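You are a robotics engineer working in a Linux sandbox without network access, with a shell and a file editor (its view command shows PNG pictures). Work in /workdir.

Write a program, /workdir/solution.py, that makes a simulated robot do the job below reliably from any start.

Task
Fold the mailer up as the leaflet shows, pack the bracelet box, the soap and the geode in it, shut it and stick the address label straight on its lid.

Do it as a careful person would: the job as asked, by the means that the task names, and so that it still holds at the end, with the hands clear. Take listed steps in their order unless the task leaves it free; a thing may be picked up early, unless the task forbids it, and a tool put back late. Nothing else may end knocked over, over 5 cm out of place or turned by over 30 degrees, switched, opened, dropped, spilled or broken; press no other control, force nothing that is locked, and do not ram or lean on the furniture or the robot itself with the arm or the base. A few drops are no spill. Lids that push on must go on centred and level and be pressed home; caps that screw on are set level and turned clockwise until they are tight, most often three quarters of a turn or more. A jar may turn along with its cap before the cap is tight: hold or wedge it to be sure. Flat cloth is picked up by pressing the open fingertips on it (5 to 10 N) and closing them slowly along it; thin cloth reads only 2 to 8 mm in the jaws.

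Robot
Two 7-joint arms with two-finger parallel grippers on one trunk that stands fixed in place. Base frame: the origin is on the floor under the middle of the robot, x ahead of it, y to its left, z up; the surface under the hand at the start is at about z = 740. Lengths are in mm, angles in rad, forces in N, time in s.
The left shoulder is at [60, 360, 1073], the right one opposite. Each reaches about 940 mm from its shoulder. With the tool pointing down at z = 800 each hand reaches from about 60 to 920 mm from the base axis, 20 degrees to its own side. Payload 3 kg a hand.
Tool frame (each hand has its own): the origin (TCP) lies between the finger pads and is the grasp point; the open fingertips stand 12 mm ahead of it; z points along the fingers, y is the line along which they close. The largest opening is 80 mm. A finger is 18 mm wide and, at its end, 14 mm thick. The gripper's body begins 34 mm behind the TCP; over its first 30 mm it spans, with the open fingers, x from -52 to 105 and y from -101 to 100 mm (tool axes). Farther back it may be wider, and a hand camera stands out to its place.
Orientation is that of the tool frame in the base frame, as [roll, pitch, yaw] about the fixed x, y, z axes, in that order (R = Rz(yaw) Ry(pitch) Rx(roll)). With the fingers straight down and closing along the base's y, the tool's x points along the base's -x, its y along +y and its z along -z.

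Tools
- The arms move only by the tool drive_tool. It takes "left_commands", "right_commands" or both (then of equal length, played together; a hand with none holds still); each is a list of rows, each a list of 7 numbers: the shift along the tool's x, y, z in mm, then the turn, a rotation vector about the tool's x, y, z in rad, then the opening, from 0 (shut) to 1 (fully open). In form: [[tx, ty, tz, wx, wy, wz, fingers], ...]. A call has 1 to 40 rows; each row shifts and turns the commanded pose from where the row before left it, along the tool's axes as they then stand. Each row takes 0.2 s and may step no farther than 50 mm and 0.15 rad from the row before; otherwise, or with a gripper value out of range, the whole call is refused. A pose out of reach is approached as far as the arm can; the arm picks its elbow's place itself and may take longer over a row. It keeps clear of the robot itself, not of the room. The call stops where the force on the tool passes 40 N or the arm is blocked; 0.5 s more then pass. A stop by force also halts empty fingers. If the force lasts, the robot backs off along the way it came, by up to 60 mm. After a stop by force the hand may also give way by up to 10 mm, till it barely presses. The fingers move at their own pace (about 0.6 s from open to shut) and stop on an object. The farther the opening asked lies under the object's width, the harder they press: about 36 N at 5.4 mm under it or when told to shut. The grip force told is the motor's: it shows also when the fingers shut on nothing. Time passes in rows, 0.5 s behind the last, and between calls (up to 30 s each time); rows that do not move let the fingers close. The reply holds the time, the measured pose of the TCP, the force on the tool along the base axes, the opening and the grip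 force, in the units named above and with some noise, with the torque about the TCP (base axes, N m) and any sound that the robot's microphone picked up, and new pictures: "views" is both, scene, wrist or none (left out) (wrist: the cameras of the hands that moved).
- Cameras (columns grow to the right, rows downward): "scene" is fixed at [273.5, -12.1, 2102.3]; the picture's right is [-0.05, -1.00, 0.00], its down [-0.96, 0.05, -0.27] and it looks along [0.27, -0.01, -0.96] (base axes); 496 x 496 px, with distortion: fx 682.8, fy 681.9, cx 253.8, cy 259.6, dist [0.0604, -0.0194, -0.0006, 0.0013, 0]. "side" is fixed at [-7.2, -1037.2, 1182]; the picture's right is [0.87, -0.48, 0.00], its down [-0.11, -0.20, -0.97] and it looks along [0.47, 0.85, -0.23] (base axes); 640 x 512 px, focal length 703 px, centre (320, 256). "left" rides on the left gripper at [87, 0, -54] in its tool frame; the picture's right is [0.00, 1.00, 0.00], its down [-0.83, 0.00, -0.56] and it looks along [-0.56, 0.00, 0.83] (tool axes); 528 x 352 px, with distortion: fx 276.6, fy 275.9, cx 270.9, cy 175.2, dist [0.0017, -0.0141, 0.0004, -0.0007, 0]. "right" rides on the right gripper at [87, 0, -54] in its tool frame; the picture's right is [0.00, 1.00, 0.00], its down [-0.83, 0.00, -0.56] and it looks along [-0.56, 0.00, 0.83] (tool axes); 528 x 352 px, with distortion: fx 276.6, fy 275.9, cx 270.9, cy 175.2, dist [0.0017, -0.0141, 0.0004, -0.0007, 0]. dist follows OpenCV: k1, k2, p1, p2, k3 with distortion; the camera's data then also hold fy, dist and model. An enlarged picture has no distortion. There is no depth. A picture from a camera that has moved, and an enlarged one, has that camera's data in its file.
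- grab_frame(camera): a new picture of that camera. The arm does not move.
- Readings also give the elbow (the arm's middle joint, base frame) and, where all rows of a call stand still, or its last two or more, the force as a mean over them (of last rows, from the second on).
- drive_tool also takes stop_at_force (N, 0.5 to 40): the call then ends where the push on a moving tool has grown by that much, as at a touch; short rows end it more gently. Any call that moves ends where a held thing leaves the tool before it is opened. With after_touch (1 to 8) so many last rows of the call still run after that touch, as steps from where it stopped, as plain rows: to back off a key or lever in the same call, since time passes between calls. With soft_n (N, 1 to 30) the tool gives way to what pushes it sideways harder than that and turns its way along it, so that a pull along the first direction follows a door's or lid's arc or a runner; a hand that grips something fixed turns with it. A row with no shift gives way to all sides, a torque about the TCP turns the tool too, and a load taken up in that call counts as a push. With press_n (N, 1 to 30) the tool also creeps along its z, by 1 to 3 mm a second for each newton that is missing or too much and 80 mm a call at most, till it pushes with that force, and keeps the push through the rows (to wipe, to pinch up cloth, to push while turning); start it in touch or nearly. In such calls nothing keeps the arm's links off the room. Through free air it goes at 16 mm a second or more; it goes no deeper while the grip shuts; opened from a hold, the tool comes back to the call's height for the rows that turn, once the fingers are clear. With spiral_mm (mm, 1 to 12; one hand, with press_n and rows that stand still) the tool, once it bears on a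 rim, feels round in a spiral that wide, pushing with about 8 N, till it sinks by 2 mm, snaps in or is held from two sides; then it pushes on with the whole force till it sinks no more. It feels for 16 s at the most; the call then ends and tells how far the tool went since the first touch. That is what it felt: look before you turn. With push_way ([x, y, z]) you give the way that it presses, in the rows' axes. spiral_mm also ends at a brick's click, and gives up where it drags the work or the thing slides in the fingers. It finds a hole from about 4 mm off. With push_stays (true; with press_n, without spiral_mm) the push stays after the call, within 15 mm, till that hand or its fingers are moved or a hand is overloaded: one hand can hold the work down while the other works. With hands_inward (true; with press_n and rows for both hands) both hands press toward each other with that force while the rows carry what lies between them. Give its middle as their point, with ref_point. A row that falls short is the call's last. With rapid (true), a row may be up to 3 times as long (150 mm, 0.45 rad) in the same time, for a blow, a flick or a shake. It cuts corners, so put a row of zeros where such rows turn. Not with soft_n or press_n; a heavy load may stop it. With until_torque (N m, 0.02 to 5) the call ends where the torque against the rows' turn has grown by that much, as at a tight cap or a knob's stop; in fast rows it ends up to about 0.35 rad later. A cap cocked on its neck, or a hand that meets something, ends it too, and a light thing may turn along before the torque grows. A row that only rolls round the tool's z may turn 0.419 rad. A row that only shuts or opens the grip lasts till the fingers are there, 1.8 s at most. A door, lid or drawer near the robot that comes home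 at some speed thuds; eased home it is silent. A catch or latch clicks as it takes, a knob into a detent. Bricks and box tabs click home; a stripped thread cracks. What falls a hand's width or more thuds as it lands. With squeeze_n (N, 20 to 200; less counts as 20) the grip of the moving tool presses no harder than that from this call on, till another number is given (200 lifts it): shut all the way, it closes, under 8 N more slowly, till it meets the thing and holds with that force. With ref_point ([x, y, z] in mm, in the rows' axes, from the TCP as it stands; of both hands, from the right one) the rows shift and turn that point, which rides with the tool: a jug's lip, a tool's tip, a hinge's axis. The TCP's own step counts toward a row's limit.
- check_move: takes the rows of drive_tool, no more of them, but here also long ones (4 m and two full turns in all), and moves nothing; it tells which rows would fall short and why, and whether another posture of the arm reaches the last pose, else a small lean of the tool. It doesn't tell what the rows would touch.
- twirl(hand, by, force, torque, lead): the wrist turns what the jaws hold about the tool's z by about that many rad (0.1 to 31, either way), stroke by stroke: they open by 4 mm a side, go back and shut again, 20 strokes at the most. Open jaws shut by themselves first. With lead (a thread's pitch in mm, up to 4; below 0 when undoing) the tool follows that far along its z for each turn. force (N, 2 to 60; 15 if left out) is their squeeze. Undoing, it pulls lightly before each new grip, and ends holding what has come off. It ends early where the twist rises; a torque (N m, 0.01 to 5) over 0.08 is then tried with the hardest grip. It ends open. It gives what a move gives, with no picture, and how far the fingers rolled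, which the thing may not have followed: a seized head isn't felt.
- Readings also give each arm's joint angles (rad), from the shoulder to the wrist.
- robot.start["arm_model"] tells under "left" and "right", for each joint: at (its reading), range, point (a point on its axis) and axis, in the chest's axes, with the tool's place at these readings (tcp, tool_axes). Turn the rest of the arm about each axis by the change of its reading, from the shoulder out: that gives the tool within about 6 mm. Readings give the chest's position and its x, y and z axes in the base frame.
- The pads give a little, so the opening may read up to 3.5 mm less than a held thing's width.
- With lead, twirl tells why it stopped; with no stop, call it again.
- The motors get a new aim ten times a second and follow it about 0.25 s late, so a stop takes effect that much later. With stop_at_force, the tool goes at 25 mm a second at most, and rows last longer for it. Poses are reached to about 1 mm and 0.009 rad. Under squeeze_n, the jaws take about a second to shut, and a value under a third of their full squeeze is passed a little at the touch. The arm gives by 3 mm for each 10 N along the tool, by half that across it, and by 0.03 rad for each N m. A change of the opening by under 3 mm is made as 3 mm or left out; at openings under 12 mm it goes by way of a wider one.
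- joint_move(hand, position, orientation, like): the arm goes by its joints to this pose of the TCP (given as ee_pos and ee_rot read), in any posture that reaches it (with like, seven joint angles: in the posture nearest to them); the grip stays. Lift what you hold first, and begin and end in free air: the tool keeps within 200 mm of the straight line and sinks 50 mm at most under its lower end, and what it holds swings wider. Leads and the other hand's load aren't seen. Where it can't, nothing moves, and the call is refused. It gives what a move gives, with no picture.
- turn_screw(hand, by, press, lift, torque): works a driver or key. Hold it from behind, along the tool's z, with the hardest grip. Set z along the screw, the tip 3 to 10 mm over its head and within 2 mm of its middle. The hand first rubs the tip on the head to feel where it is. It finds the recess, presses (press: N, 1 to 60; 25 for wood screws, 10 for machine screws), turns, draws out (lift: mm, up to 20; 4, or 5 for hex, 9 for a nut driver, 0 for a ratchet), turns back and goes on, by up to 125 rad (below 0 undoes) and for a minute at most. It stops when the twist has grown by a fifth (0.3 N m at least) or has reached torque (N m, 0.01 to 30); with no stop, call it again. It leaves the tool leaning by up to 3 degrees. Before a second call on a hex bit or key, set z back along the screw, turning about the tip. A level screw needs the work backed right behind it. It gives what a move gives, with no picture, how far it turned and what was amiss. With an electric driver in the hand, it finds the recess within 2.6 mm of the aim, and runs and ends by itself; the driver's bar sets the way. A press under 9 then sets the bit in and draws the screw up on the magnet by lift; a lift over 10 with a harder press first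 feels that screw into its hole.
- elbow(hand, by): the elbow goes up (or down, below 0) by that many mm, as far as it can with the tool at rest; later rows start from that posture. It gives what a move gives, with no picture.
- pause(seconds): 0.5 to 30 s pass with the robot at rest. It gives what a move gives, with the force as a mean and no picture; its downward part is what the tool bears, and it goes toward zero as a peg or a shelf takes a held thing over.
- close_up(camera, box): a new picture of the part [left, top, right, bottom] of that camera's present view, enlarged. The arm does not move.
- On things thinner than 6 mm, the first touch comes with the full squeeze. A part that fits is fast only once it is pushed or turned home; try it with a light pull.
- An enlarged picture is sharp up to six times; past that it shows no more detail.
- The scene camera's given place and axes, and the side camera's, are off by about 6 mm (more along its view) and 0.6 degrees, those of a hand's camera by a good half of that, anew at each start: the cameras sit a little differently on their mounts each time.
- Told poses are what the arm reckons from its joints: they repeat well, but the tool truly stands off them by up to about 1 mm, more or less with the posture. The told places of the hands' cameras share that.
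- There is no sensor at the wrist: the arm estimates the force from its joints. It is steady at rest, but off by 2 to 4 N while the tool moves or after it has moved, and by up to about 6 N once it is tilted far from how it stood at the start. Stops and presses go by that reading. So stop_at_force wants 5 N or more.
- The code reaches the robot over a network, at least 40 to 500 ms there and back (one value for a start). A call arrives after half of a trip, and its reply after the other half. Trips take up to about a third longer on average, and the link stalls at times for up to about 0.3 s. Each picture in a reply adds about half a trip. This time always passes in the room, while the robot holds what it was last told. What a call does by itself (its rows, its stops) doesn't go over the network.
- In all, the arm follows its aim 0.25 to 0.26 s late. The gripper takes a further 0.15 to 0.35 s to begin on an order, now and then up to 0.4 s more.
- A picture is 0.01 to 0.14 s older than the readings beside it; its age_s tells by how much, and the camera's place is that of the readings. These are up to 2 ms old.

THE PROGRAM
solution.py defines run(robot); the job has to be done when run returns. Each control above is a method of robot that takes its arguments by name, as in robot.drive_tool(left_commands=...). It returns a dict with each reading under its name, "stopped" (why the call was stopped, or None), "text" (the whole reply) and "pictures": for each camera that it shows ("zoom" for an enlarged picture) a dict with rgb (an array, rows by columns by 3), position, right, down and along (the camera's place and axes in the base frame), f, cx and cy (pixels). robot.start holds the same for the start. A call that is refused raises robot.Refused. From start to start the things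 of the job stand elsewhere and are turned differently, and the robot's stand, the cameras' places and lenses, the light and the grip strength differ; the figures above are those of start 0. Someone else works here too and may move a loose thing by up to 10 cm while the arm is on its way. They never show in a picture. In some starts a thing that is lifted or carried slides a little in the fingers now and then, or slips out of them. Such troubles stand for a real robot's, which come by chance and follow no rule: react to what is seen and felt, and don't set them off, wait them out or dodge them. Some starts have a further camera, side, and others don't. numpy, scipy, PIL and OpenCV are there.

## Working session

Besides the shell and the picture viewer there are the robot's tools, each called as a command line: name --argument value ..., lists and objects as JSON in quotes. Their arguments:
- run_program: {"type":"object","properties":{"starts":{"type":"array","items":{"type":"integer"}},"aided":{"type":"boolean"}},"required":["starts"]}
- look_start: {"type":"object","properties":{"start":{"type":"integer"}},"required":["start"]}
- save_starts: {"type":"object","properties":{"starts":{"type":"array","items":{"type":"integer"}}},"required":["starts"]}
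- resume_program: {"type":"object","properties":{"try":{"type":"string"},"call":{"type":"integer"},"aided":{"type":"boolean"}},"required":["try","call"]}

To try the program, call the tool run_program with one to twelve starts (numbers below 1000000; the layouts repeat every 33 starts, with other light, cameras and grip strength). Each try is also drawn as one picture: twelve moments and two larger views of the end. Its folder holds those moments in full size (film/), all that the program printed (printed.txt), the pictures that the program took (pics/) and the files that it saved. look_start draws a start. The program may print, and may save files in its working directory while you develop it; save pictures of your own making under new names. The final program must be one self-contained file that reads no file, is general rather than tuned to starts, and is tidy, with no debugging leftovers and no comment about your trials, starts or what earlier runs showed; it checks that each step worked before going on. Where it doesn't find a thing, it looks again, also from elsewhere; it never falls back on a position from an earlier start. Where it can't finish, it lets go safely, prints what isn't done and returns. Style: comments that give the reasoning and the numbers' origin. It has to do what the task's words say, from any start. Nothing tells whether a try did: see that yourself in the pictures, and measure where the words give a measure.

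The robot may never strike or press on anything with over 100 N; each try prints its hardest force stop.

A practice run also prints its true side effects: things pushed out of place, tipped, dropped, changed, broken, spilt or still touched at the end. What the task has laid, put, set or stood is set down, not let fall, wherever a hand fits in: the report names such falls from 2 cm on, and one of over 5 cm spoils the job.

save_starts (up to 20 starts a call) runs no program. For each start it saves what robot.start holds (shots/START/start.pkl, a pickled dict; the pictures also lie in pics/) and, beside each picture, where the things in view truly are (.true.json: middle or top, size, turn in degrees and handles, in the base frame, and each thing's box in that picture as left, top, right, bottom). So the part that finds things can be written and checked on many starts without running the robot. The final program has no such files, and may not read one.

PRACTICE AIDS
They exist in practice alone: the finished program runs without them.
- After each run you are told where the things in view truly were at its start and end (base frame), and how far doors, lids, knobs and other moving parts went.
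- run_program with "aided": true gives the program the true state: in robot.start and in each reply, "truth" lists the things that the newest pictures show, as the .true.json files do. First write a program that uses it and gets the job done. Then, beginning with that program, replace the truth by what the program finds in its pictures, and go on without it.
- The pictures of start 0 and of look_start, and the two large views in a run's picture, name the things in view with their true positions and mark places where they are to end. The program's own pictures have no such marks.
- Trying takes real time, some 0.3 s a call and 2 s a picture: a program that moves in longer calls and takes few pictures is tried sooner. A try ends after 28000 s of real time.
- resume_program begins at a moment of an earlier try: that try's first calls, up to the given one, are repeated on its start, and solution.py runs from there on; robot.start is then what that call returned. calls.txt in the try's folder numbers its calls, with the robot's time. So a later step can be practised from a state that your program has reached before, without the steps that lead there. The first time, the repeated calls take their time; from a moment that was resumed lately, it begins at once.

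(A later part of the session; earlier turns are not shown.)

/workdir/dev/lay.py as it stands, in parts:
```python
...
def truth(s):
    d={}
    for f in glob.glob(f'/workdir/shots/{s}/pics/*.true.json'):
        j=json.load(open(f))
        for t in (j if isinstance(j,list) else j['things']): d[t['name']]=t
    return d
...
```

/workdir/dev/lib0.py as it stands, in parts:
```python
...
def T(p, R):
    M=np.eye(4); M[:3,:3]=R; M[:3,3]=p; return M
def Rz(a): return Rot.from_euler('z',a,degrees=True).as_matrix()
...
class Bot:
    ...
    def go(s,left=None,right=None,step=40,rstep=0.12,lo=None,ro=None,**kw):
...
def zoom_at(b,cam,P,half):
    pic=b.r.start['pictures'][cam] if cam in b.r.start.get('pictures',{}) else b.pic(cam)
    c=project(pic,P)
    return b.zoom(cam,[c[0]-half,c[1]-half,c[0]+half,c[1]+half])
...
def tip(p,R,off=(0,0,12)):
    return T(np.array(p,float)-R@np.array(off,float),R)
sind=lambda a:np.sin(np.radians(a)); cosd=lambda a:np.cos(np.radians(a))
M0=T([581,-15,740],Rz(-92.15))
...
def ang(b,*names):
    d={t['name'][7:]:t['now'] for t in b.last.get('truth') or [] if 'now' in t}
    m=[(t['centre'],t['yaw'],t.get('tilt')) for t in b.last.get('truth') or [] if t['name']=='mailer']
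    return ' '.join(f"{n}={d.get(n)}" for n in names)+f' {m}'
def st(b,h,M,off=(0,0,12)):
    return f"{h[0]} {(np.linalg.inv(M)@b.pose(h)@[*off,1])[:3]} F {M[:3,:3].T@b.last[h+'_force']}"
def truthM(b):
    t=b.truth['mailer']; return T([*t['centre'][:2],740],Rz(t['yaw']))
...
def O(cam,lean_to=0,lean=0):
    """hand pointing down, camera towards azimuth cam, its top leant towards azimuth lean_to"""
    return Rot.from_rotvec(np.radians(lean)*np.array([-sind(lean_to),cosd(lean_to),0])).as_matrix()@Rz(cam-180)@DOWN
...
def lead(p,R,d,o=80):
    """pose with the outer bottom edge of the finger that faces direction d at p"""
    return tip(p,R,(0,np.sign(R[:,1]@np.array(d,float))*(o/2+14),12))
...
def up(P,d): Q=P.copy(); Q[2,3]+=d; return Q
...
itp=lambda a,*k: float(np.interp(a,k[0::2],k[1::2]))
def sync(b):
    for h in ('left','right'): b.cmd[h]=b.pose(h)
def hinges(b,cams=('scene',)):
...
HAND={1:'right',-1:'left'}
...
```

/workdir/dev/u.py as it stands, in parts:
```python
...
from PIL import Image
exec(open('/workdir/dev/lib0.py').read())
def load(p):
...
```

resume_program --try "039_start17" --call 251 --aided true

```text
start 17: the program ran to its end; ended at 403 s after 42 calls; force stops 0; side effects: mailer left dust is still touched; mailer right roll is still touched; picture: runs/040_start17/film.png
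truly, at the start (base frame, mm): mailer middle [602.0, 39.0, 741.0], turned -107.0 degrees; bracelet box middle [584.0, 470.0, 749.0], turned 92.0 degrees; mailer inside top [606.0, 38.0, 743.0], turned -107.0 degrees; soap middle [590.0, 311.0, 749.0], turned 177.0 degrees; geode middle [851.0, 270.0, 749.0], turned -89.0 degrees; address label middle [752.0, -299.0, 815.0], turned -84.0 degrees; mailer right front ear middle [490.0, -45.0, 741.0], turned to -0.0 degrees (shut 90.0, open 0.0); mailer right wall top middle [556.0, -109.0, 741.0], turned to 0.0 degrees (shut 90.0, open 0.0); mailer right outer wall middle [565.0, -78.0, 741.0], turned to -0.0 degrees (shut 90.0, open 0.0); mailer right inner wall middle [546.0, -139.0, 741.0], turned to 0.0 degrees (shut 90.0, open 0.0); mailer front wall middle [523.0, 64.0, 741.0], turned to 0.0 degrees (shut 90.0, open 0.0); mailer right back ear middle [646.0, -94.0, 741.0], turned to 0.0 degrees (shut 90.0, open 0.0); mailer left front ear middle [558.0, 172.0, 741.0], turned to -0.0 degrees (shut 90.0, open 0.0); mailer left inner wall middle [658.0, 217.0, 741.0], turned to 0.0 degrees (shut 90.0, open 0.0); candle cup middle [572.0, 656.0, 754.0], turned 90.0 degrees; mailer left wall top middle [648.0, 187.0, 741.0], turned to 0.0 degrees (shut 90.0, open 0.0)
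truly, at the end (base frame, mm): mailer middle [580.0, 57.0, 741.0], turned -84.0 degrees; bracelet box middle [584.0, 470.0, 749.0], turned 92.0 degrees; mailer inside top [584.0, 58.0, 743.0], turned -84.0 degrees; geode middle [851.0, 270.0, 749.0], turned -89.0 degrees; address label middle [752.0, -299.0, 815.0], turned -84.0 degrees; mailer right inner wall middle [589.0, -29.0, 773.0], turned to 102.9 degrees (shut 90.0, open 0.0); mailer right outer wall middle [590.0, -36.0, 771.0], turned to 89.9 degrees (shut 90.0, open 0.0); mailer right wall top middle [589.0, -32.0, 800.0], turned to 76.1 degrees (shut 90.0, open 0.0); mailer right front ear middle [555.0, -36.0, 772.0], turned to 89.5 degrees (shut 90.0, open 0.0); mailer left lid wing middle [636.0, 167.0, 851.0], turned to 2.4 degrees (shut 90.0, open 0.0); mailer back wall middle [633.0, 63.0, 771.0], turned to 91.0 degrees (shut 90.0, open 0.0); mailer front wall middle [522.0, 51.0, 770.0], turned to 82.7 degrees (shut 90.0, open 0.0); mailer left inner wall middle [566.0, 188.0, 818.0], turned to 17.8 degrees (shut 90.0, open 0.0); mailer right lid wing middle [659.0, -38.0, 850.0], turned to 0.1 degrees (shut 90.0, open 0.0); mailer left back ear middle [600.0, 151.0, 769.0], turned to 86.9 degrees (shut 90.0, open 0.0); mailer lid middle [648.0, 64.0, 850.0], turned to -17.9 degrees (shut 90.0, open 0.0)
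truly, parts that move: mailer right front ear turns from 90 (shut) to 0 (open) degrees: -0 at the start, -0 to 102 on the way, 89.5 at the end; mailer right wall top turns from 90 (shut) to 0 (open) degrees: 0 at the start, 0 to 87.6 on the way, 76.1 at the end; mailer right outer wall turns from 90 (shut) to 0 (open) degrees: -0 at the start, -0 to 91.9 on the way, 89.9 at the end; mailer right inner wall turns from 90 (shut) to 0 (open) degrees: 0 at the start, 0 to 107.3 on the way, 102.9 at the end; mailer front wall turns from 90 (shut) to 0 (open) degrees: 0 at the start, 0 to 92 on the way, 82.7 at the end; mailer right back ear turns from 90 (shut) to 0 (open) degrees: 0 at the start, 0 to 102.8 on the way, 90.6 at the end; mailer left front ear turns from 90 (shut) to 0 (open) degrees: -0 at the start, -0 to 89.7 on the way, 89.6 at the end; mailer left inner wall turns from 90 (shut) to 0 (open) degrees: 0 at the start, 0 to 40.1 on the way, 17.8 at the end
F 365.7 r [108.   -0.2  53.7] F [-0.  -0.2  3.1] 80.1 rt=61 ro=88 ri=41 rfe=90 rbe=94 F=92 B=67 [595.0, 59.0, 741.0] -89.0 []
wing 373.2 r [108.4  -0.8  53.1] F [ 1.  -2.1  4.3] 79.8 rt=60 ro=90 ri=41 rfe=90 rbe=98 F=82 B=67 L=-21 [595.0, 57.0, 742.0] -90.0 []
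B 376.5 r [108.4  -0.4  53.1] F [ 2.6 -2.1  3.3] 79.4 rt=58 ro=92 ri=46 rfe=102 rbe=103 F=82 B=68 [573.0, 44.0, 753.0] -75.0 []
narrow 383.9 r [82.2 -9.4 54.6] F [ 2.5 -2.1  2.1] 29.4 rt=67 ri=49 ro=90 rfe=90 F=82 B=84 L=-18 [574.0, 57.0, 741.0] -79.0 []
44 386.6 r [82.2 -9.  46.4] F [ 1.  -0.5  3.9] 28.7 rt=75 ri=59 ro=90 rfe=90 F=82 B=84 L=-18 [574.0, 57.0, 741.0] -79.0 []
32 388.7 r [81.8 -9.1 34.2] F [0.6 0.1 3.2] 29.0 ri=66 rt=82 ro=90 rfe=90 F=83 B=84 L=-19 [573.0, 57.0, 741.0] -78.0 []
18 390.9 r [81.9 -9.4 18.8] F [ 1.  -0.6  3.4] 28.7 ri=72 ro=90 rt=88 rfe=90 F=84 B=84 L=-20 [572.0, 57.0, 741.0] -78.0 []
20 392.8 r [83.4 -8.6 19.2] F [ 0.3 -1.2  0.8] 22.8 ri=83 ro=89 rt=84 rfe=89 F=83 B=85 L=-20 [573.0, 58.0, 742.0] -79.0 []
13 394.8 r [88.3 -8.9 19.5] F [ 0.7 -1.4  0.1] 15.7 ri=103 ro=89 rt=71 rfe=89 F=82 B=87 L=-20 [575.0, 58.0, 741.0] -81.0 []
0 397.3 r [89.9 -8.9 19. ] F [ 0.5 -0.6  2.2] 9.8 ro=90 ri=107 rt=73 rfe=90 B=90 F=82 L=-16 [582.0, 59.0, 742.0] -85.0 []
down 400.0 r [89.4 -8.5 19. ] F [ 3.6 -2.5 10.4] 9.8 ro=90 ri=107 rt=73 rfe=90 B=91 F=82 [583.0, 59.0, 742.0] -85.0 []
open 402.2 r [89.  -9.2 16.4] F [ 0.6 -2.2  3.9] 39.5 ri=103 ro=90 rt=76 rfe=90 B=91 F=83 L=-18 [580.0, 57.0, 741.0] -84.0 []
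```

```bash
cd /workdir
tail -1 runs/040_start17/calls.txt; cat > dev/e13.py <<'E'
def exp(robot):
    b=Bot(robot); b.open=dict(left=0,right=.5); M0=T([594,59,740],Rz(-88)); M=T([580,57,740],Rz(-84))
    def rep(t,c=('scene','right')):
        tx=b.last['text']
        b.ang={}; hinges(b,c); print(t,b.last['time'],st(b,'right',M),b.last['right_opening'],*[f'{k}={v:.0f}' for k,v in b.ang.items() if k in ('ro','rt','ri','F','B','L','rbe','rfe')],b.truth['mailer']['centre'],b.truth['mailer']['yaw'])
        return tx
    Wp=lambda u,v,z: M0@tip([u,v,z],O(180,180,60))
    b.go(left=[Wp(-112,110,112),Wp(-180,110,150),Wp(-200,0,190)],right=up(b.cmd['right'],70),step=15); print(rep('free'),list(b.last)); M=truthM(b)
    G=lambda z: M@tip([-65,-56,z],O(180))
    b.go(left=G(120),lo=40); b.go(left=G(36),step=20); b.go(left=G(36),lo=0,squeeze_n=40); rep('F')
    Pp=lambda z: M@tip([88,0,z],O(-90))
    b.go(right=Pp(75),ro=0); b.go(right=Pp(64),step=3)
    for z in (60,57,54,51): b.go(right=Pp(z),step=1.5); rep(z)
    b.go(right=Pp(90)); rep('off')
    b.go(left=G(36),lo=40); b.go(left=[G(120),M@tip([-250,-56,140],O(180))],right=M@tip([250,0,140],O(-90))); rep('end'); zoom_at(b,'scene',M[:3,3],60)
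E
cat dev/lib0.py dev/e13.py > solution.py
```

```text
293 402.9 s grab_frame
```

resume_program --try "040_start17" --call 293 --aided true

```text
start 17: the program ran to its end; ended at 434 s after 31 calls; force stops 0; side effects: none; picture: runs/041_start17/film.png
truly, at the start (base frame, mm): mailer middle [602.0, 39.0, 741.0], turned -107.0 degrees; bracelet box middle [584.0, 470.0, 749.0], turned 92.0 degrees; mailer inside top [606.0, 38.0, 743.0], turned -107.0 degrees; soap middle [590.0, 311.0, 749.0], turned 177.0 degrees; geode middle [851.0, 270.0, 749.0], turned -89.0 degrees; address label middle [752.0, -299.0, 815.0], turned -84.0 degrees; mailer right front ear middle [490.0, -45.0, 741.0], turned to -0.0 degrees (shut 90.0, open 0.0); mailer right wall top middle [556.0, -109.0, 741.0], turned to 0.0 degrees (shut 90.0, open 0.0); mailer right outer wall middle [565.0, -78.0, 741.0], turned to -0.0 degrees (shut 90.0, open 0.0); mailer right inner wall middle [546.0, -139.0, 741.0], turned to 0.0 degrees (shut 90.0, open 0.0); mailer front wall middle [523.0, 64.0, 741.0], turned to 0.0 degrees (shut 90.0, open 0.0); mailer right back ear middle [646.0, -94.0, 741.0], turned to 0.0 degrees (shut 90.0, open 0.0); mailer left front ear middle [558.0, 172.0, 741.0], turned to -0.0 degrees (shut 90.0, open 0.0); mailer left inner wall middle [658.0, 217.0, 741.0], turned to 0.0 degrees (shut 90.0, open 0.0); candle cup middle [572.0, 656.0, 754.0], turned 90.0 degrees; mailer left wall top middle [648.0, 187.0, 741.0], turned to 0.0 degrees (shut 90.0, open 0.0)
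truly, at the end (base frame, mm): mailer middle [576.0, 56.0, 741.0], turned -84.0 degrees; bracelet box middle [584.0, 470.0, 749.0], turned 92.0 degrees; mailer inside top [580.0, 57.0, 743.0], turned -84.0 degrees; soap middle [699.0, 430.0, 749.0], turned 177.0 degrees; geode middle [851.0, 270.0, 749.0], turned -89.0 degrees; address label middle [752.0, -299.0, 815.0], turned -84.0 degrees; mailer left inner wall middle [562.0, 188.0, 818.0], turned to 17.8 degrees (shut 90.0, open 0.0); mailer left wall top middle [562.0, 190.0, 787.0], turned to 32.4 degrees (shut 90.0, open 0.0); mailer right lid wing middle [665.0, -38.0, 848.0], turned to 0.1 degrees (shut 90.0, open 0.0); mailer right wall top middle [585.0, -33.0, 799.0], turned to 93.0 degrees (shut 90.0, open 0.0); mailer left outer wall middle [564.0, 170.0, 762.0], turned to 45.9 degrees (shut 90.0, open 0.0); mailer right outer wall middle [586.0, -37.0, 771.0], turned to 89.5 degrees (shut 90.0, open 0.0); mailer right back ear middle [617.0, -30.0, 770.0], turned to 89.4 degrees (shut 90.0, open 0.0); mailer right inner wall middle [585.0, -29.0, 771.0], turned to 86.3 degrees (shut 90.0, open 0.0); mailer left lid wing middle [643.0, 167.0, 848.0], turned to 1.4 degrees (shut 90.0, open 0.0); mailer right front ear middle [555.0, -36.0, 769.0], turned to 89.5 degrees (shut 90.0, open 0.0)
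truly, parts that move: mailer right front ear turns from 90 (shut) to 0 (open) degrees: -0 at the start, -0 to 102 on the way, 89.5 at the end; mailer right wall top turns from 90 (shut) to 0 (open) degrees: 0 at the start, 0 to 93.9 on the way, 93 at the end; mailer right outer wall turns from 90 (shut) to 0 (open) degrees: -0 at the start, -0 to 91.9 on the way, 89.5 at the end; mailer right inner wall turns from 90 (shut) to 0 (open) degrees: 0 at the start, 0 to 107.3 on the way, 86.3 at the end; mailer front wall turns from 90 (shut) to 0 (open) degrees: 0 at the start, 0 to 92 on the way, 89.9 at the end; mailer right back ear turns from 90 (shut) to 0 (open) degrees: 0 at the start, 0 to 102.8 on the way, 89.4 at the end; mailer left front ear turns from 90 (shut) to 0 (open) degrees: -0 at the start, -0 to 89.7 on the way, 89.3 at the end; mailer left inner wall turns from 90 (shut) to 0 (open) degrees: 0 at the start, 0 to 40.1 on the way, 17.8 at the end
free 407.6 r [87.5 -0.9 84.8] F [-0.7 -1.2 -0.3] 39.5 rt=76 ri=103 ro=90 rfe=90 rbe=90 L=-20 B=90 F=83 [579.0, 57.0, 741.0] -84.0
time: 407.6
left_ee_pos: [586.7, 269.9, 935.9]
left_ee_rot: [3.137, 1.046, 1.602]
left_force: [1.4, -0.6, -0.4]
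left_ft_torque: [-0.01, 0.15, -0.16]
left_opening: 0.0
left_grip_force: 13.4
left_joint angles: [-1.112, 0.532, 1.063, 2.248, 0.801, 0.874, -2.241]
left_elbow: [211.1, 503.1, 1324.9]
right_ee_pos: [588.3, -30.2, 836.8]
right_ee_rot: [3.135, 0.0, -3.1]
right_force: [-1.3, 0.6, -0.3]
right_ft_torque: [-0.23, -0.2, -0.25]
right_opening: 39.5
right_grip_force: 0.2
right_joint angles: [0.859, 0.579, -0.312, 1.932, 0.283, 0.67, 0.33]
right_elbow: [234.9, -196.0, 1295.1]
left joints allow a turn about the tool's z of: [2.443, -4.363]
right joints allow a turn about the tool's z of: [2.094, -4.712]
chest position: [0.2, 0.1, 1073.0]
chest axes: [[1.0, 0.0, -0.0001], [0.0, 1.0, -0.0001], [0.0001, 0.0001, 1.0]]
stops so far: 1, the hardest at 56 N ['stopped', 'text', 'time', 'left_ee_pos', 'left_ee_rot', 'left_force', 'left_ft_torque', 'left_opening', 'left_grip_force', 'left_joint angles', 'left_elbow', 'right_ee_pos', 'right_ee_rot', 'right_force', 'right_ft_torque', 'right_opening', 'right_grip_force', 'right_joint angles', 'right_elbow', 'chest position', 'chest axes', 'stops so far', 'taken', 'truth', 'pictures', 'arm_model', "left joints allow a turn about the tool's z of", "right joints allow a turn about the tool's z of"]
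F 414.2 r [87.5  0.1 84.9] F [-0.9 -1.1 -0.8] 39.5 rt=76 ri=103 ro=90 F=90 rbe=90 rfe=90 [576.0, 56.0, 742.0] -84.0
TXT heard: click, click
60 419.4 r [87.6  0.7 62.1] F [-0.1 -4.   7.9] 0.0 rt=80 ri=99 ro=90 rbe=90 rfe=90 F=90 [576.0, 56.0, 742.0] -84.0
57 421.3 r [86.9  0.9 61.6] F [-1.  -4.3 13.1] 0.0 rt=82 ri=98 ro=90 rbe=90 rfe=90 F=90 [576.0, 56.0, 742.0] -84.0
54 423.3 r [86.7  0.9 61.1] F [-0.8 -8.1 18. ] 0.0 rt=88 ri=92 ro=90 rbe=90 rfe=90 F=90 [576.0, 56.0, 742.0] -84.0
51 425.2 r [86.5  1.1 60.7] F [  0.5 -10.4  23.9] 0.0 rt=94 ri=86 ro=90 rbe=90 rfe=90 F=90 [576.0, 56.0, 742.0] -84.0
off 427.0 r [88.6  0.3 86.6] F [ 0.2 -2.8 -1.1] 0.0 rt=93 F=90 ri=86 ro=90 rbe=89 rfe=90 [576.0, 56.0, 742.0] -84.0
end 432.1 r [249.6   0.3 138.7] F [ 0.9 -1.5 -0.1] 0.0 rt=93 ro=90 rbe=89 ri=86 rfe=90 [576.0, 56.0, 741.0] -84.0
```

```bash
cd /workdir
grep -n " 30[6-9]\.\| 310\." runs/036_start17/calls.txt | tr '\n' ';'
cat >> dev/lib0.py <<'E'
def mkrep(b,keys):
    def rep(t,h='right',M=None,c=None):
        b.ang={}; hinges(b,c or ('scene',h)); m=b.truth['mailer']
        print(t,st(b,h,M if M is not None else b.M),b.last[h+'_opening'],*[f'{k}={b.ang[k]:.0f}' for k in keys.split() if k in b.ang],'[%.0f %.0f %.0f %.0f]'%(*m['centre'],m['yaw']))
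    return rep
def sides_lift(b,M,rep):
    def P(s,u,z): return M@lead([s*u,0,z],O(-90),[-s,0,0],0)
    def both(ps,**kw): return b.go(right=[P(1,*p) for p in ps],left=[P(-1,*p) for p in ps],lo=0,ro=0,**kw)
    A=lambda a,pre,dz=0:(93+(120.2-pre)*cosd(a)+.9*sind(a),1.5+(120.2-pre)*sind(a)-.9*cosd(a)+dz)
    both([A(0,-8,100),A(0,-8,20),A(0,-8,8)],step=25); both([A(0,-8)],step=1.5); both([A(0,3)],step=2)
    both([A(a,3+a/12) for a in (2,5,9,14,19)]); b.r.pause(seconds=1); rep('lift1')
    both([A(a,3) for a in (14,9)]+[A(6,-8),(222,8)],step=15); both([(222,.6)],step=1.5); rep('down'); both([(211,.6)],step=2)
    A=lambda a:(93+itp(a,2,118,15,116.5,40,117,90,118)*cosd(a)+1.5*sind(a),118*sind(a)-itp(a,2,3.5,40,4,70,9))
    both([A(a) for a in (4,7,11,15,20,25,30,36,42,48,54,61,68,75,82,89)]); rep('lift2'); b.r.pause(seconds=2)
    both([A(a) for a in (80,70,60,50)]+[(200,85)],step=20); rep('rest')
def side_roll(b,M,s,rep):
    h,k=HAND[s],HAND[-s]; o=h[0]+'o'; ko=k[0]+'o'; v=-12
    G=lambda z: M@tip([-s*62,-57,z],O(90+90*s))
    P=lambda u,z,op=80: M@lead([s*u,v,z],O(-90,-90,8),[-s,0,0],op)
    b.go(**{k:[up(b.cmd[k],70),G(150)],h:P(195,75),ko:44,o:80}); b.go(**{k:G(36)},step=25); b.go(**{k:G(36),ko:0},squeeze_n=60); rep('held',h)
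    b.go(**{h:[P(93+r*cosd(a),r*sind(a)) for a,r in ((45,118),(55,108),(65,108),(75,108),(85,108),(95,108))]},step=15); rep('up',h)
    b.go(**{h:[P(*p) for p in ((72,104),(62,96),(56,86),(54,74),(54,62))]},step=10); rep('over',h)
    for op,z in ((62,59),(45,56),(28,54)): b.go(**{h:P(54,z,op),o:op},step=5)
    rep('narrow',h); b.go(**{h:P(54,22,28)},step=4); rep('down',h)
    Q=lambda u,z: M@tip([s*u,v,z],O(-90,-90,8))
    b.go(**{h:Q(87,22),o:17},step=2); b.go(**{h:Q(89.5,22),o:0},step=2); rep('squeezed',h)
    b.go(**{h:Q(89.5,22),o:30}); b.go(**{h:Q(89.5,80)}); rep('let go',h)
    Q=lambda z: M@tip([s*88,0,z],O(-90,-90,8))
    b.go(**{h:Q(76),o:0}); b.go(**{h:Q(66)},step=3); b.go(**{h:Q(50)},step=1.5); rep('pressed',h)
    b.go(**{h:[Q(66),Q(140)]}); b.go(**{k:G(36),ko:40}); b.go(**{k:G(150)})
    b.go(**{h:M@tip([s*220,-30,150],O(-90)),k:M@tip([-s*220,-30,150],O(-90))}); rep('done',h)
E
cat > dev/e14.py <<'E'
def exp(robot):
    b=Bot(robot); b.open=dict(left=0,right=.75); M=b.M=T([594,58,740],Rz(-88)); rep=mkrep(b,'F B L lw ro rt ri lo lt li')
    b.cmd['right']=T([592,57,740],Rz(-88))@tip([178,0,-3],O(0))
    Wp=lambda u,v,z: M@tip([u,v,z],O(180,180,60))
    A=lambda p:Wp(-110,52+65*cosd(p)+15*sind(p),59+65*sind(p)-12*cosd(p))
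    b.go(left=[Wp(-200,0,150),Wp(-170,155,130),Wp(-170,155,88),Wp(-110,155,88)],lo=0)
    b.go(left=[A(p) for p in (50,65,80,95,110,120,130)],step=15); rep('push','left'); robot.pause(seconds=3)
    b.go(left=[A(p) for p in (115,100,85,70)]+[Wp(-170,100,115),Wp(-220,0,130)],step=20); rep('rest','left')
    b.go(right=up(b.cmd['right'],110)); b.go(right=M@tip([230,0,120],O(-90)),left=M@tip([-230,0,120],O(-90))); rep('free'); M=b.M=truthM(b)
    sides_lift(b,M,rep)
    for s in (1,-1): side_roll(b,M,s,rep); M=b.M=truthM(b)
    zoom_at(b,'scene',M[:3,3],60)
E
cat dev/lib0.py dev/e14.py > solution.py
```

```text
198:198 307.1 s drive_tool;199:199 307.3 s grab_frame;200:200 307.7 s grab_frame;201:201 309.2 s drive_tool;
```

resume_program --try "036_start17" --call 200 --aided true

```text
start 17: the program ran to its end; ended at 382 s after 51 calls; force stops 1, the hardest at 46 N; side effects: mailer front is still touched; mailer right side is still touched; mailer right roll is still touched; mailer right inner is still touched; picture: runs/042_start17/film.png
truly, at the start (base frame, mm): mailer middle [602.0, 39.0, 741.0], turned -107.0 degrees; bracelet box middle [584.0, 470.0, 749.0], turned 92.0 degrees; mailer inside top [606.0, 38.0, 743.0], turned -107.0 degrees; soap middle [590.0, 311.0, 749.0], turned 177.0 degrees; geode middle [851.0, 270.0, 749.0], turned -89.0 degrees; address label middle [752.0, -299.0, 815.0], turned -84.0 degrees; mailer right front ear middle [490.0, -45.0, 741.0], turned to -0.0 degrees (shut 90.0, open 0.0); mailer right wall top middle [556.0, -109.0, 741.0], turned to 0.0 degrees (shut 90.0, open 0.0); mailer right outer wall middle [565.0, -78.0, 741.0], turned to -0.0 degrees (shut 90.0, open 0.0); mailer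 right inner wall middle [546.0, -139.0, 741.0], turned to 0.0 degrees (shut 90.0, open 0.0); mailer front wall middle [523.0, 64.0, 741.0], turned to 0.0 degrees (shut 90.0, open 0.0); mailer right back ear middle [646.0, -94.0, 741.0], turned to 0.0 degrees (shut 90.0, open 0.0); mailer left front ear middle [558.0, 172.0, 741.0], turned to -0.0 degrees (shut 90.0, open 0.0); mailer left inner wall middle [658.0, 217.0, 741.0], turned to 0.0 degrees (shut 90.0, open 0.0); candle cup middle [572.0, 656.0, 754.0], turned 90.0 degrees; mailer left wall top middle [648.0, 187.0, 741.0], turned to 0.0 degrees (shut 90.0, open 0.0)
truly, at the end (base frame, mm): mailer middle [582.0, 62.0, 742.0], turned -84.0 degrees; bracelet box middle [584.0, 470.0, 749.0], turned 92.0 degrees; mailer inside top [586.0, 63.0, 743.0], turned -84.0 degrees; soap middle [699.0, 430.0, 749.0], turned 177.0 degrees; geode middle [851.0, 270.0, 749.0], turned -89.0 degrees; address label middle [752.0, -299.0, 815.0], turned -84.0 degrees; mailer right wall top middle [592.0, -37.0, 801.0], turned to 52.5 degrees (shut 90.0, open 0.0); mailer right inner wall middle [589.0, -7.0, 797.0], turned to 60.3 degrees (shut 90.0, open 0.0); mailer left front ear middle [542.0, 149.0, 769.0], turned to 89.5 degrees (shut 90.0, open 0.0); mailer right front ear middle [560.0, -30.0, 769.0], turned to 89.7 degrees (shut 90.0, open 0.0); mailer right outer wall middle [591.0, -35.0, 770.0], turned to 81.0 degrees (shut 90.0, open 0.0); mailer front wall middle [528.0, 57.0, 770.0], turned to 90.0 degrees (shut 90.0, open 0.0); mailer right back ear middle [629.0, -25.0, 774.0], turned to 86.5 degrees (shut 90.0, open 0.0); mailer left outer wall middle [570.0, 179.0, 758.0], turned to 33.9 degrees (shut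 90.0, open 0.0); mailer left wall top middle [567.0, 205.0, 777.0], turned to 14.8 degrees (shut 90.0, open 0.0); mailer left back ear middle [610.0, 159.0, 774.0], turned to 81.0 degrees (shut 90.0, open 0.0)
truly, parts that move: mailer right front ear turns from 90 (shut) to 0 (open) degrees: -0 at the start, -0.8 to 153.6 on the way, 89.7 at the end; mailer right wall top turns from 90 (shut) to 0 (open) degrees: 0 at the start, -0.2 to 69.5 on the way, 52.5 at the end; mailer right outer wall turns from 90 (shut) to 0 (open) degrees: -0 at the start, -1.1 to 81.9 on the way, 81 at the end; mailer right inner wall turns from 90 (shut) to 0 (open) degrees: 0 at the start, 0 to 68.6 on the way, 60.3 at the end; mailer front wall turns from 90 (shut) to 0 (open) degrees: 0 at the start, 0 to 90 on the way, 90 at the end; mailer right back ear turns from 90 (shut) to 0 (open) degrees: 0 at the start, -1.1 to 141.3 on the way, 86.5 at the end; mailer left front ear turns from 90 (shut) to 0 (open) degrees: -0 at the start, -0.8 to 153.3 on the way, 89.5 at the end; mailer left inner wall turns from 90 (shut) to 0 (open) degrees: 0 at the start, 0 to 12.7 on the way, 1.3 at the end
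push l [-111.6   22.   116.1] F [-1.3  4.4 -0.4] 0.0 lw=24 ro=3 rt=-0 ri=0 lo=0 lt=-0 [584 59 746 -85]
rest l [-221.2    0.1  129.7] F [-0.   1.6 -0.4] 0.0 lw=11 ro=-0 rt=-0 ri=0 lo=0 lt=-0 li=0 [584 59 742 -85]
free r [232.  -18.2 119.5] F [-0.9 -2.  -0.5] 59.5 lw=11 ro=0 rt=-0 ri=0 lo=0 lt=-0 li=0 [584 59 742 -85]
lift1 r [219.7 -17.   38.8] F [ 5.6 -1.1  0.4] 0.0 ro=4 rt=14 ri=14 lo=6 lt=13 li=13 [585 60 741 -85]
down r [237.5 -18.1   0.5] F [-1.  -2.8  1. ] 0.0 ro=0 rt=1 ri=1 lo=0 lt=1 li=1 [584 61 741 -85]
lift2 r [112.3 -13.8 109.4] F [ 0.1 -1.8  1.4] 0.0 lw=11 ro=60 rt=44 ri=12 lo=66 lt=32 li=12 [587 59 741 -84]
rest r [216.  -17.6  84.7] F [-1.  -1.2 -1.2] 0.0 lw=11 ro=30 rt=22 ri=1 lo=34 lt=15 li=1 [586 60 741 -85]
held r [251.1 -31.3  74.4] F [ 0.5 -1.8  0.1] 79.8 F=90 B=74 lw=11 rt=22 ri=1 lo=34 lt=15 li=1 [581 60 741 -85]
up r [139.6 -27.3 107.6] F [ 0.2 -3.4  0. ] 79.4 F=90 ro=76 rt=34 ri=6 lo=34 lt=15 li=1 [581 61 742 -84]
over r [108.4 -25.7  64.6] F [ 0.9 -1.5  6. ] 79.8 F=90 ro=77 rt=70 ri=32 lo=34 lt=15 [581 60 741 -84]
narrow r [ 86.2 -23.6  59.6] F [ 8.9 -4.7 12.5] 29.7 F=90 ro=80 rt=46 ri=68 lo=34 lt=15 [581 62 741 -84]
STOP stopped in row 4 (right hand): the force on the tool passed its limit 
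halt t 380.7 | l [521.2 119.1 787.2] F [ 1.1 -0.2  1. ] o 2.8 | r [567.1 -28.3 812.2] F [-1.8  0.7  3.6] o 28.0
F=90 lbe=81 lfe=90 lo=34 lt=15 rbe=86 rfe=90 ri=60 ro=81 rt=52 [582,62,742 y-84 t0]
```

```bash
cd /workdir
python3 - <<'E'
s=open('/workdir/dev/lib0.py').read()
s=s[:s.index('def sides_lift')]
s+='''def resync(b,d=25):
    b.go(left=up(b.cmd['left'],d),right=up(b.cmd['right'],d),step=10); sync(b)
def Pr(M,s,u,z,lean=0,op=80,v=0):
    return M@lead([s*u,v,z],O(-90,90-90*s,lean),[-s,0,0],op)
def sides_lift(b,M,rep):
    def both(ps,o,**kw): return b.go(right=[Pr(M,1,*p,op=o) for p in ps],left=[Pr(M,-1,*p,op=o) for p in ps],lo=o,ro=o,**kw)
    A=lambda a,pre,dz=0:(93+(120.2-pre)*cosd(a)+.9*sind(a),1.5+(120.2-pre)*sind(a)-.9*cosd(a)+dz)
    both([A(0,-8,100),A(0,-8,20),A(0,-8,8)],80,step=25); both([A(0,-8)],80,step=1.5); both([A(0,3)],80,step=2)
    both([A(a,3) for a in (2,5,9,14,19)],80); rep('lift1'); b.r.pause(seconds=1)
    both([A(a,3) for a in (14,9)]+[A(6,-8),(222,8)],80,step=15); both([(222,.6)],80,step=1.5); rep('down'); both([(211,.6)],80,step=2)
    A=lambda a:(93+itp(a,2,118,15,116.5,40,117,90,118)*cosd(a)+1.5*sind(a),118*sind(a)-itp(a,2,3.5,40,4,70,9))
    both([A(a) for a in (4,7,11,15,20,25,30,36,42,48,54,61,68,75,82,89)],80); rep('lift2')
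    both([(85,108,8),(75,105,15),(66,98,20),(60,88,20),(59,78,20)],80,step=10); rep('over'); both([(65,70,20)],80,step=5); rep('hold')
def side_finish(b,M,s,rep,v=-10):
    h=HAND[s]; o=h[0]+'o'
    for op,u,z,lean in ((62,64,68,22),(45,62,66,24),(30,58,63,24),(28,54,52,12)): b.go(**{h:Pr(M,s,u,z,lean,op,v),o:op},step=5)
    rep('narrow',h); b.go(**{h:[Pr(M,s,54,40,0,28,v),Pr(M,s,54,20,0,28,v)]},step=4); rep('down',h)
    Q=lambda u,z: M@tip([s*u,v,z],O(-90))
    b.go(**{h:Q(87,20),o:17},step=2); b.go(**{h:Q(89.5,20),o:0},step=2,squeeze_n=40); rep('squeezed',h)
def side_press(b,M,s,rep,v=-10):
    h=HAND[s]; o=h[0]+'o'; Q=lambda u,z: M@tip([s*u,v,z],O(-90))
    b.go(**{h:Q(89.5,20),o:30}); b.go(**{h:Q(89.5,80)}); rep('let go',h)
    Q=lambda z: M@tip([s*88,0,z],O(-90,-90,8))
    b.go(**{h:Q(76),o:0}); b.go(**{h:Q(66)},step=3); b.go(**{h:Q(50)},step=1.5); rep('pressed',h)
    b.go(**{h:[Q(66),Q(110)]})
def sides(b,M,rep):
    b.go(left=[Pr(M,-1,*p) for p in ((62,90,20),(80,112,15),(130,115,10),(200,120,0))],step=15); rep('L off')
    Fp=lambda v,z: M@lead([-50,v,z],O(180),[0,1,0],80)
    b.go(left=[Fp(-85,140),Fp(-85,40)],step=25); b.go(left=Fp(-55,40),step=8); b.go(left=[Fp(-75,40),Fp(-85,140)],step=15); rep('tapped')
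    Wp=lambda a,u=-55,r=185: M@tip([u,54+r*cosd(a),r*sind(a)],O(180,180,55))
    b.go(left=[M@tip([-200,0,190],O(180,180,55)),Wp(40,-160),Wp(40)],lo=0)
    b.go(left=[Wp(a) for a in (48,56,64,72,79,85)],step=12); rep('B',c=('scene','left','right'))
    side_finish(b,M,1,rep)
    b.go(left=[Wp(70),Wp(70,-160),M@tip([-230,0,150],O(-90))],lo=80,step=25)
    side_press(b,M,1,rep)
    M=b.M=truthM(b); G=lambda z: M@tip([62,-57,z],O(0))
    b.go(right=G(110),ro=44,left=Pr(M,-1,170,90)); b.go(right=G(36),step=25); b.go(right=G(36),ro=0,squeeze_n=60); rep('held','left')
    b.go(left=[Pr(M,-1,*p) for p in ((150,85,5),(130,93,10),(110,98,15),(90,99,20),(72,95,20),(60,86,20),(59,78,20),(62,70,20))],step=12); rep('over','left')
    side_finish(b,M,-1,rep); side_press(b,M,-1,rep)
    b.go(right=G(36),ro=40); b.go(right=G(130))
    b.go(right=M@tip([230,-30,150],O(-90)),left=M@tip([-230,-30,150],O(-90))); rep('done')
'''
open('/workdir/dev/lib0.py','w').write(s)
E
cat > dev/e14.py <<'E'
def exp(robot):
    b=Bot(robot); b.open=dict(left=0,right=0); M=b.M=T([594,57,740],Rz(-88)); rep=mkrep(b,'F B L ro rt ri lo lt li')
    sides_lift(b,M,rep); M=b.M=truthM(b); sides(b,M,rep)
    zoom_at(b,'scene',M[:3,3],60)
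E
cat dev/lib0.py dev/e14.py > solution.py
```

```text
(no output)
```

resume_program --try "036_start17" --call 204 --aided true

```text
start 17: the program ran to its end; ended at 375 s after 44 calls; force stops 1, the hardest at 44 N; side effects: mailer right inner is still touched; picture: runs/043_start17/film.png
truly, at the start (base frame, mm): mailer middle [602.0, 39.0, 741.0], turned -107.0 degrees; bracelet box middle [584.0, 470.0, 749.0], turned 92.0 degrees; mailer inside top [606.0, 38.0, 743.0], turned -107.0 degrees; soap middle [590.0, 311.0, 749.0], turned 177.0 degrees; geode middle [851.0, 270.0, 749.0], turned -89.0 degrees; address label middle [752.0, -299.0, 815.0], turned -84.0 degrees; mailer right front ear middle [490.0, -45.0, 741.0], turned to -0.0 degrees (shut 90.0, open 0.0); mailer right wall top middle [556.0, -109.0, 741.0], turned to 0.0 degrees (shut 90.0, open 0.0); mailer right outer wall middle [565.0, -78.0, 741.0], turned to -0.0 degrees (shut 90.0, open 0.0); mailer right inner wall middle [546.0, -139.0, 741.0], turned to 0.0 degrees (shut 90.0, open 0.0); mailer front wall middle [523.0, 64.0, 741.0], turned to 0.0 degrees (shut 90.0, open 0.0); mailer right back ear middle [646.0, -94.0, 741.0], turned to 0.0 degrees (shut 90.0, open 0.0); mailer left front ear middle [558.0, 172.0, 741.0], turned to -0.0 degrees (shut 90.0, open 0.0); mailer left inner wall middle [658.0, 217.0, 741.0], turned to 0.0 degrees (shut 90.0, open 0.0); candle cup middle [572.0, 656.0, 754.0], turned 90.0 degrees; mailer left wall top middle [648.0, 187.0, 741.0], turned to 0.0 degrees (shut 90.0, open 0.0)
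truly, at the end (base frame, mm): mailer middle [578.0, 59.0, 741.0], turned -82.0 degrees; bracelet box middle [584.0, 470.0, 749.0], turned 92.0 degrees; mailer inside top [582.0, 59.0, 743.0], turned -82.0 degrees; soap middle [699.0, 430.0, 749.0], turned 177.0 degrees; geode middle [851.0, 270.0, 749.0], turned -89.0 degrees; address label middle [752.0, -299.0, 815.0], turned -84.0 degrees; mailer right wall top middle [590.0, -28.0, 800.0], turned to 79.7 degrees (shut 90.0, open 0.0); mailer right inner wall middle [586.0, 3.0, 798.0], turned to 13.1 degrees (shut 90.0, open 0.0); mailer right outer wall middle [590.0, -33.0, 771.0], turned to 91.9 degrees (shut 90.0, open 0.0); mailer right front ear middle [555.0, -30.0, 772.0], turned to 102.1 degrees (shut 90.0, open 0.0); mailer tuck flap middle [645.0, 68.0, 927.0], turned to 23.8 degrees (shut 90.0, open 0.0); mailer right back ear middle [629.0, -9.0, 772.0], turned to 131.7 degrees (shut 90.0, open 0.0); mailer right lid wing middle [661.0, -34.0, 851.0], turned to 0.1 degrees (shut 90.0, open 0.0); mailer left lid wing middle [633.0, 170.0, 851.0], turned to -0.8 degrees (shut 90.0, open 0.0); mailer lid middle [647.0, 68.0, 851.0], turned to 2.6 degrees (shut 90.0, open 0.0); mailer front wall middle [520.0, 51.0, 770.0], turned to 81.6 degrees (shut 90.0, open 0.0)
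truly, parts that move: mailer right front ear turns from 90 (shut) to 0 (open) degrees: -0 at the start, -0 to 107.8 on the way, 102.1 at the end; mailer right wall top turns from 90 (shut) to 0 (open) degrees: 0 at the start, -0.2 to 86 on the way, 79.7 at the end; mailer right outer wall turns from 90 (shut) to 0 (open) degrees: -0 at the start, -0 to 92.6 on the way, 91.9 at the end; mailer right inner wall turns from 90 (shut) to 0 (open) degrees: 0 at the start, 0 to 16.2 on the way, 13.1 at the end; mailer front wall turns from 90 (shut) to 0 (open) degrees: 0 at the start, 0 to 92.5 on the way, 81.6 at the end; mailer right back ear turns from 90 (shut) to 0 (open) degrees: 0 at the start, 0 to 148.3 on the way, 131.7 at the end; mailer left front ear turns from 90 (shut) to 0 (open) degrees: -0 at the start, -0 to 89.6 on the way, 89.5 at the end; mailer left inner wall turns from 90 (shut) to 0 (open) degrees: 0 at the start, 0 to 16.9 on the way, 4.1 at the end
lift1 r [259.7  -0.3  39. ] F [ 3.9 -0.9 -0.3] 78.4 ro=9 rt=10 ri=10 lo=8 lt=11 li=10 [594 57 741 -88]
down r [275.9   0.3   0.6] F [-0.8 -0.7 -0.1] 79.4 ro=0 rt=1 ri=1 lo=0 lt=1 li=1 [593 57 741 -88]
lift2 r [150.3  -0.7 109.3] F [-0.5 -1.8  0.6] 79.4 ro=65 rt=37 ri=12 lo=64 lt=40 li=12 [593 57 741 -88]
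over r [110.1  -0.6  59.9] F [ 0.9 -2.  -0.1] 79.4 ro=72 rt=77 ri=12 lo=70 lt=81 li=11 [594 57 741 -88]
hold r [114.3  -0.4  55.5] F [-0.9 -2.4  5.5] 80.1 ro=66 rt=85 ri=12 lo=66 lt=82 li=17 [594 57 741 -88]
L off r [114.8  -0.5  55.3] F [ 0.6 -2.9  5.8] 80.1 F=75 B=68 ro=66 rt=84 ri=13 lt=44 li=4 [594 57 741 -88]
tapped r [115.   -0.5  55. ] F [ 0.6 -0.7  3. ] 80.1 F=82 B=68 L=-23 ro=66 rt=85 ri=13 [594 57 741 -88]
B r [115.4  -0.9  54.9] F [ 1.5 -3.5  4.2] 79.8 F=82 L=25 ro=65 rt=86 ri=12 [591 58 741 -86]
narrow r [ 78.9 -10.4  55.9] F [-1.2 -5.9 18.4] 31.1 F=82 L=3 ro=92 rt=79 ri=16 [578 56 741 -82]
STOP stopped in row 4 (right hand): the force on the tool passed its limit 
halt t 373.6 | l [662.3 124.6 928.9] F [1.8 0.2 0.5] o 0.0 | r [587.7 -22.2 811.2] F [-0.2 -3.1  7.5] o 40.2
F=82 L=3 rbe=132 rfe=102 ri=13 ro=92 rt=80 tuck=24 [578,59,741 y-82 t0]
```

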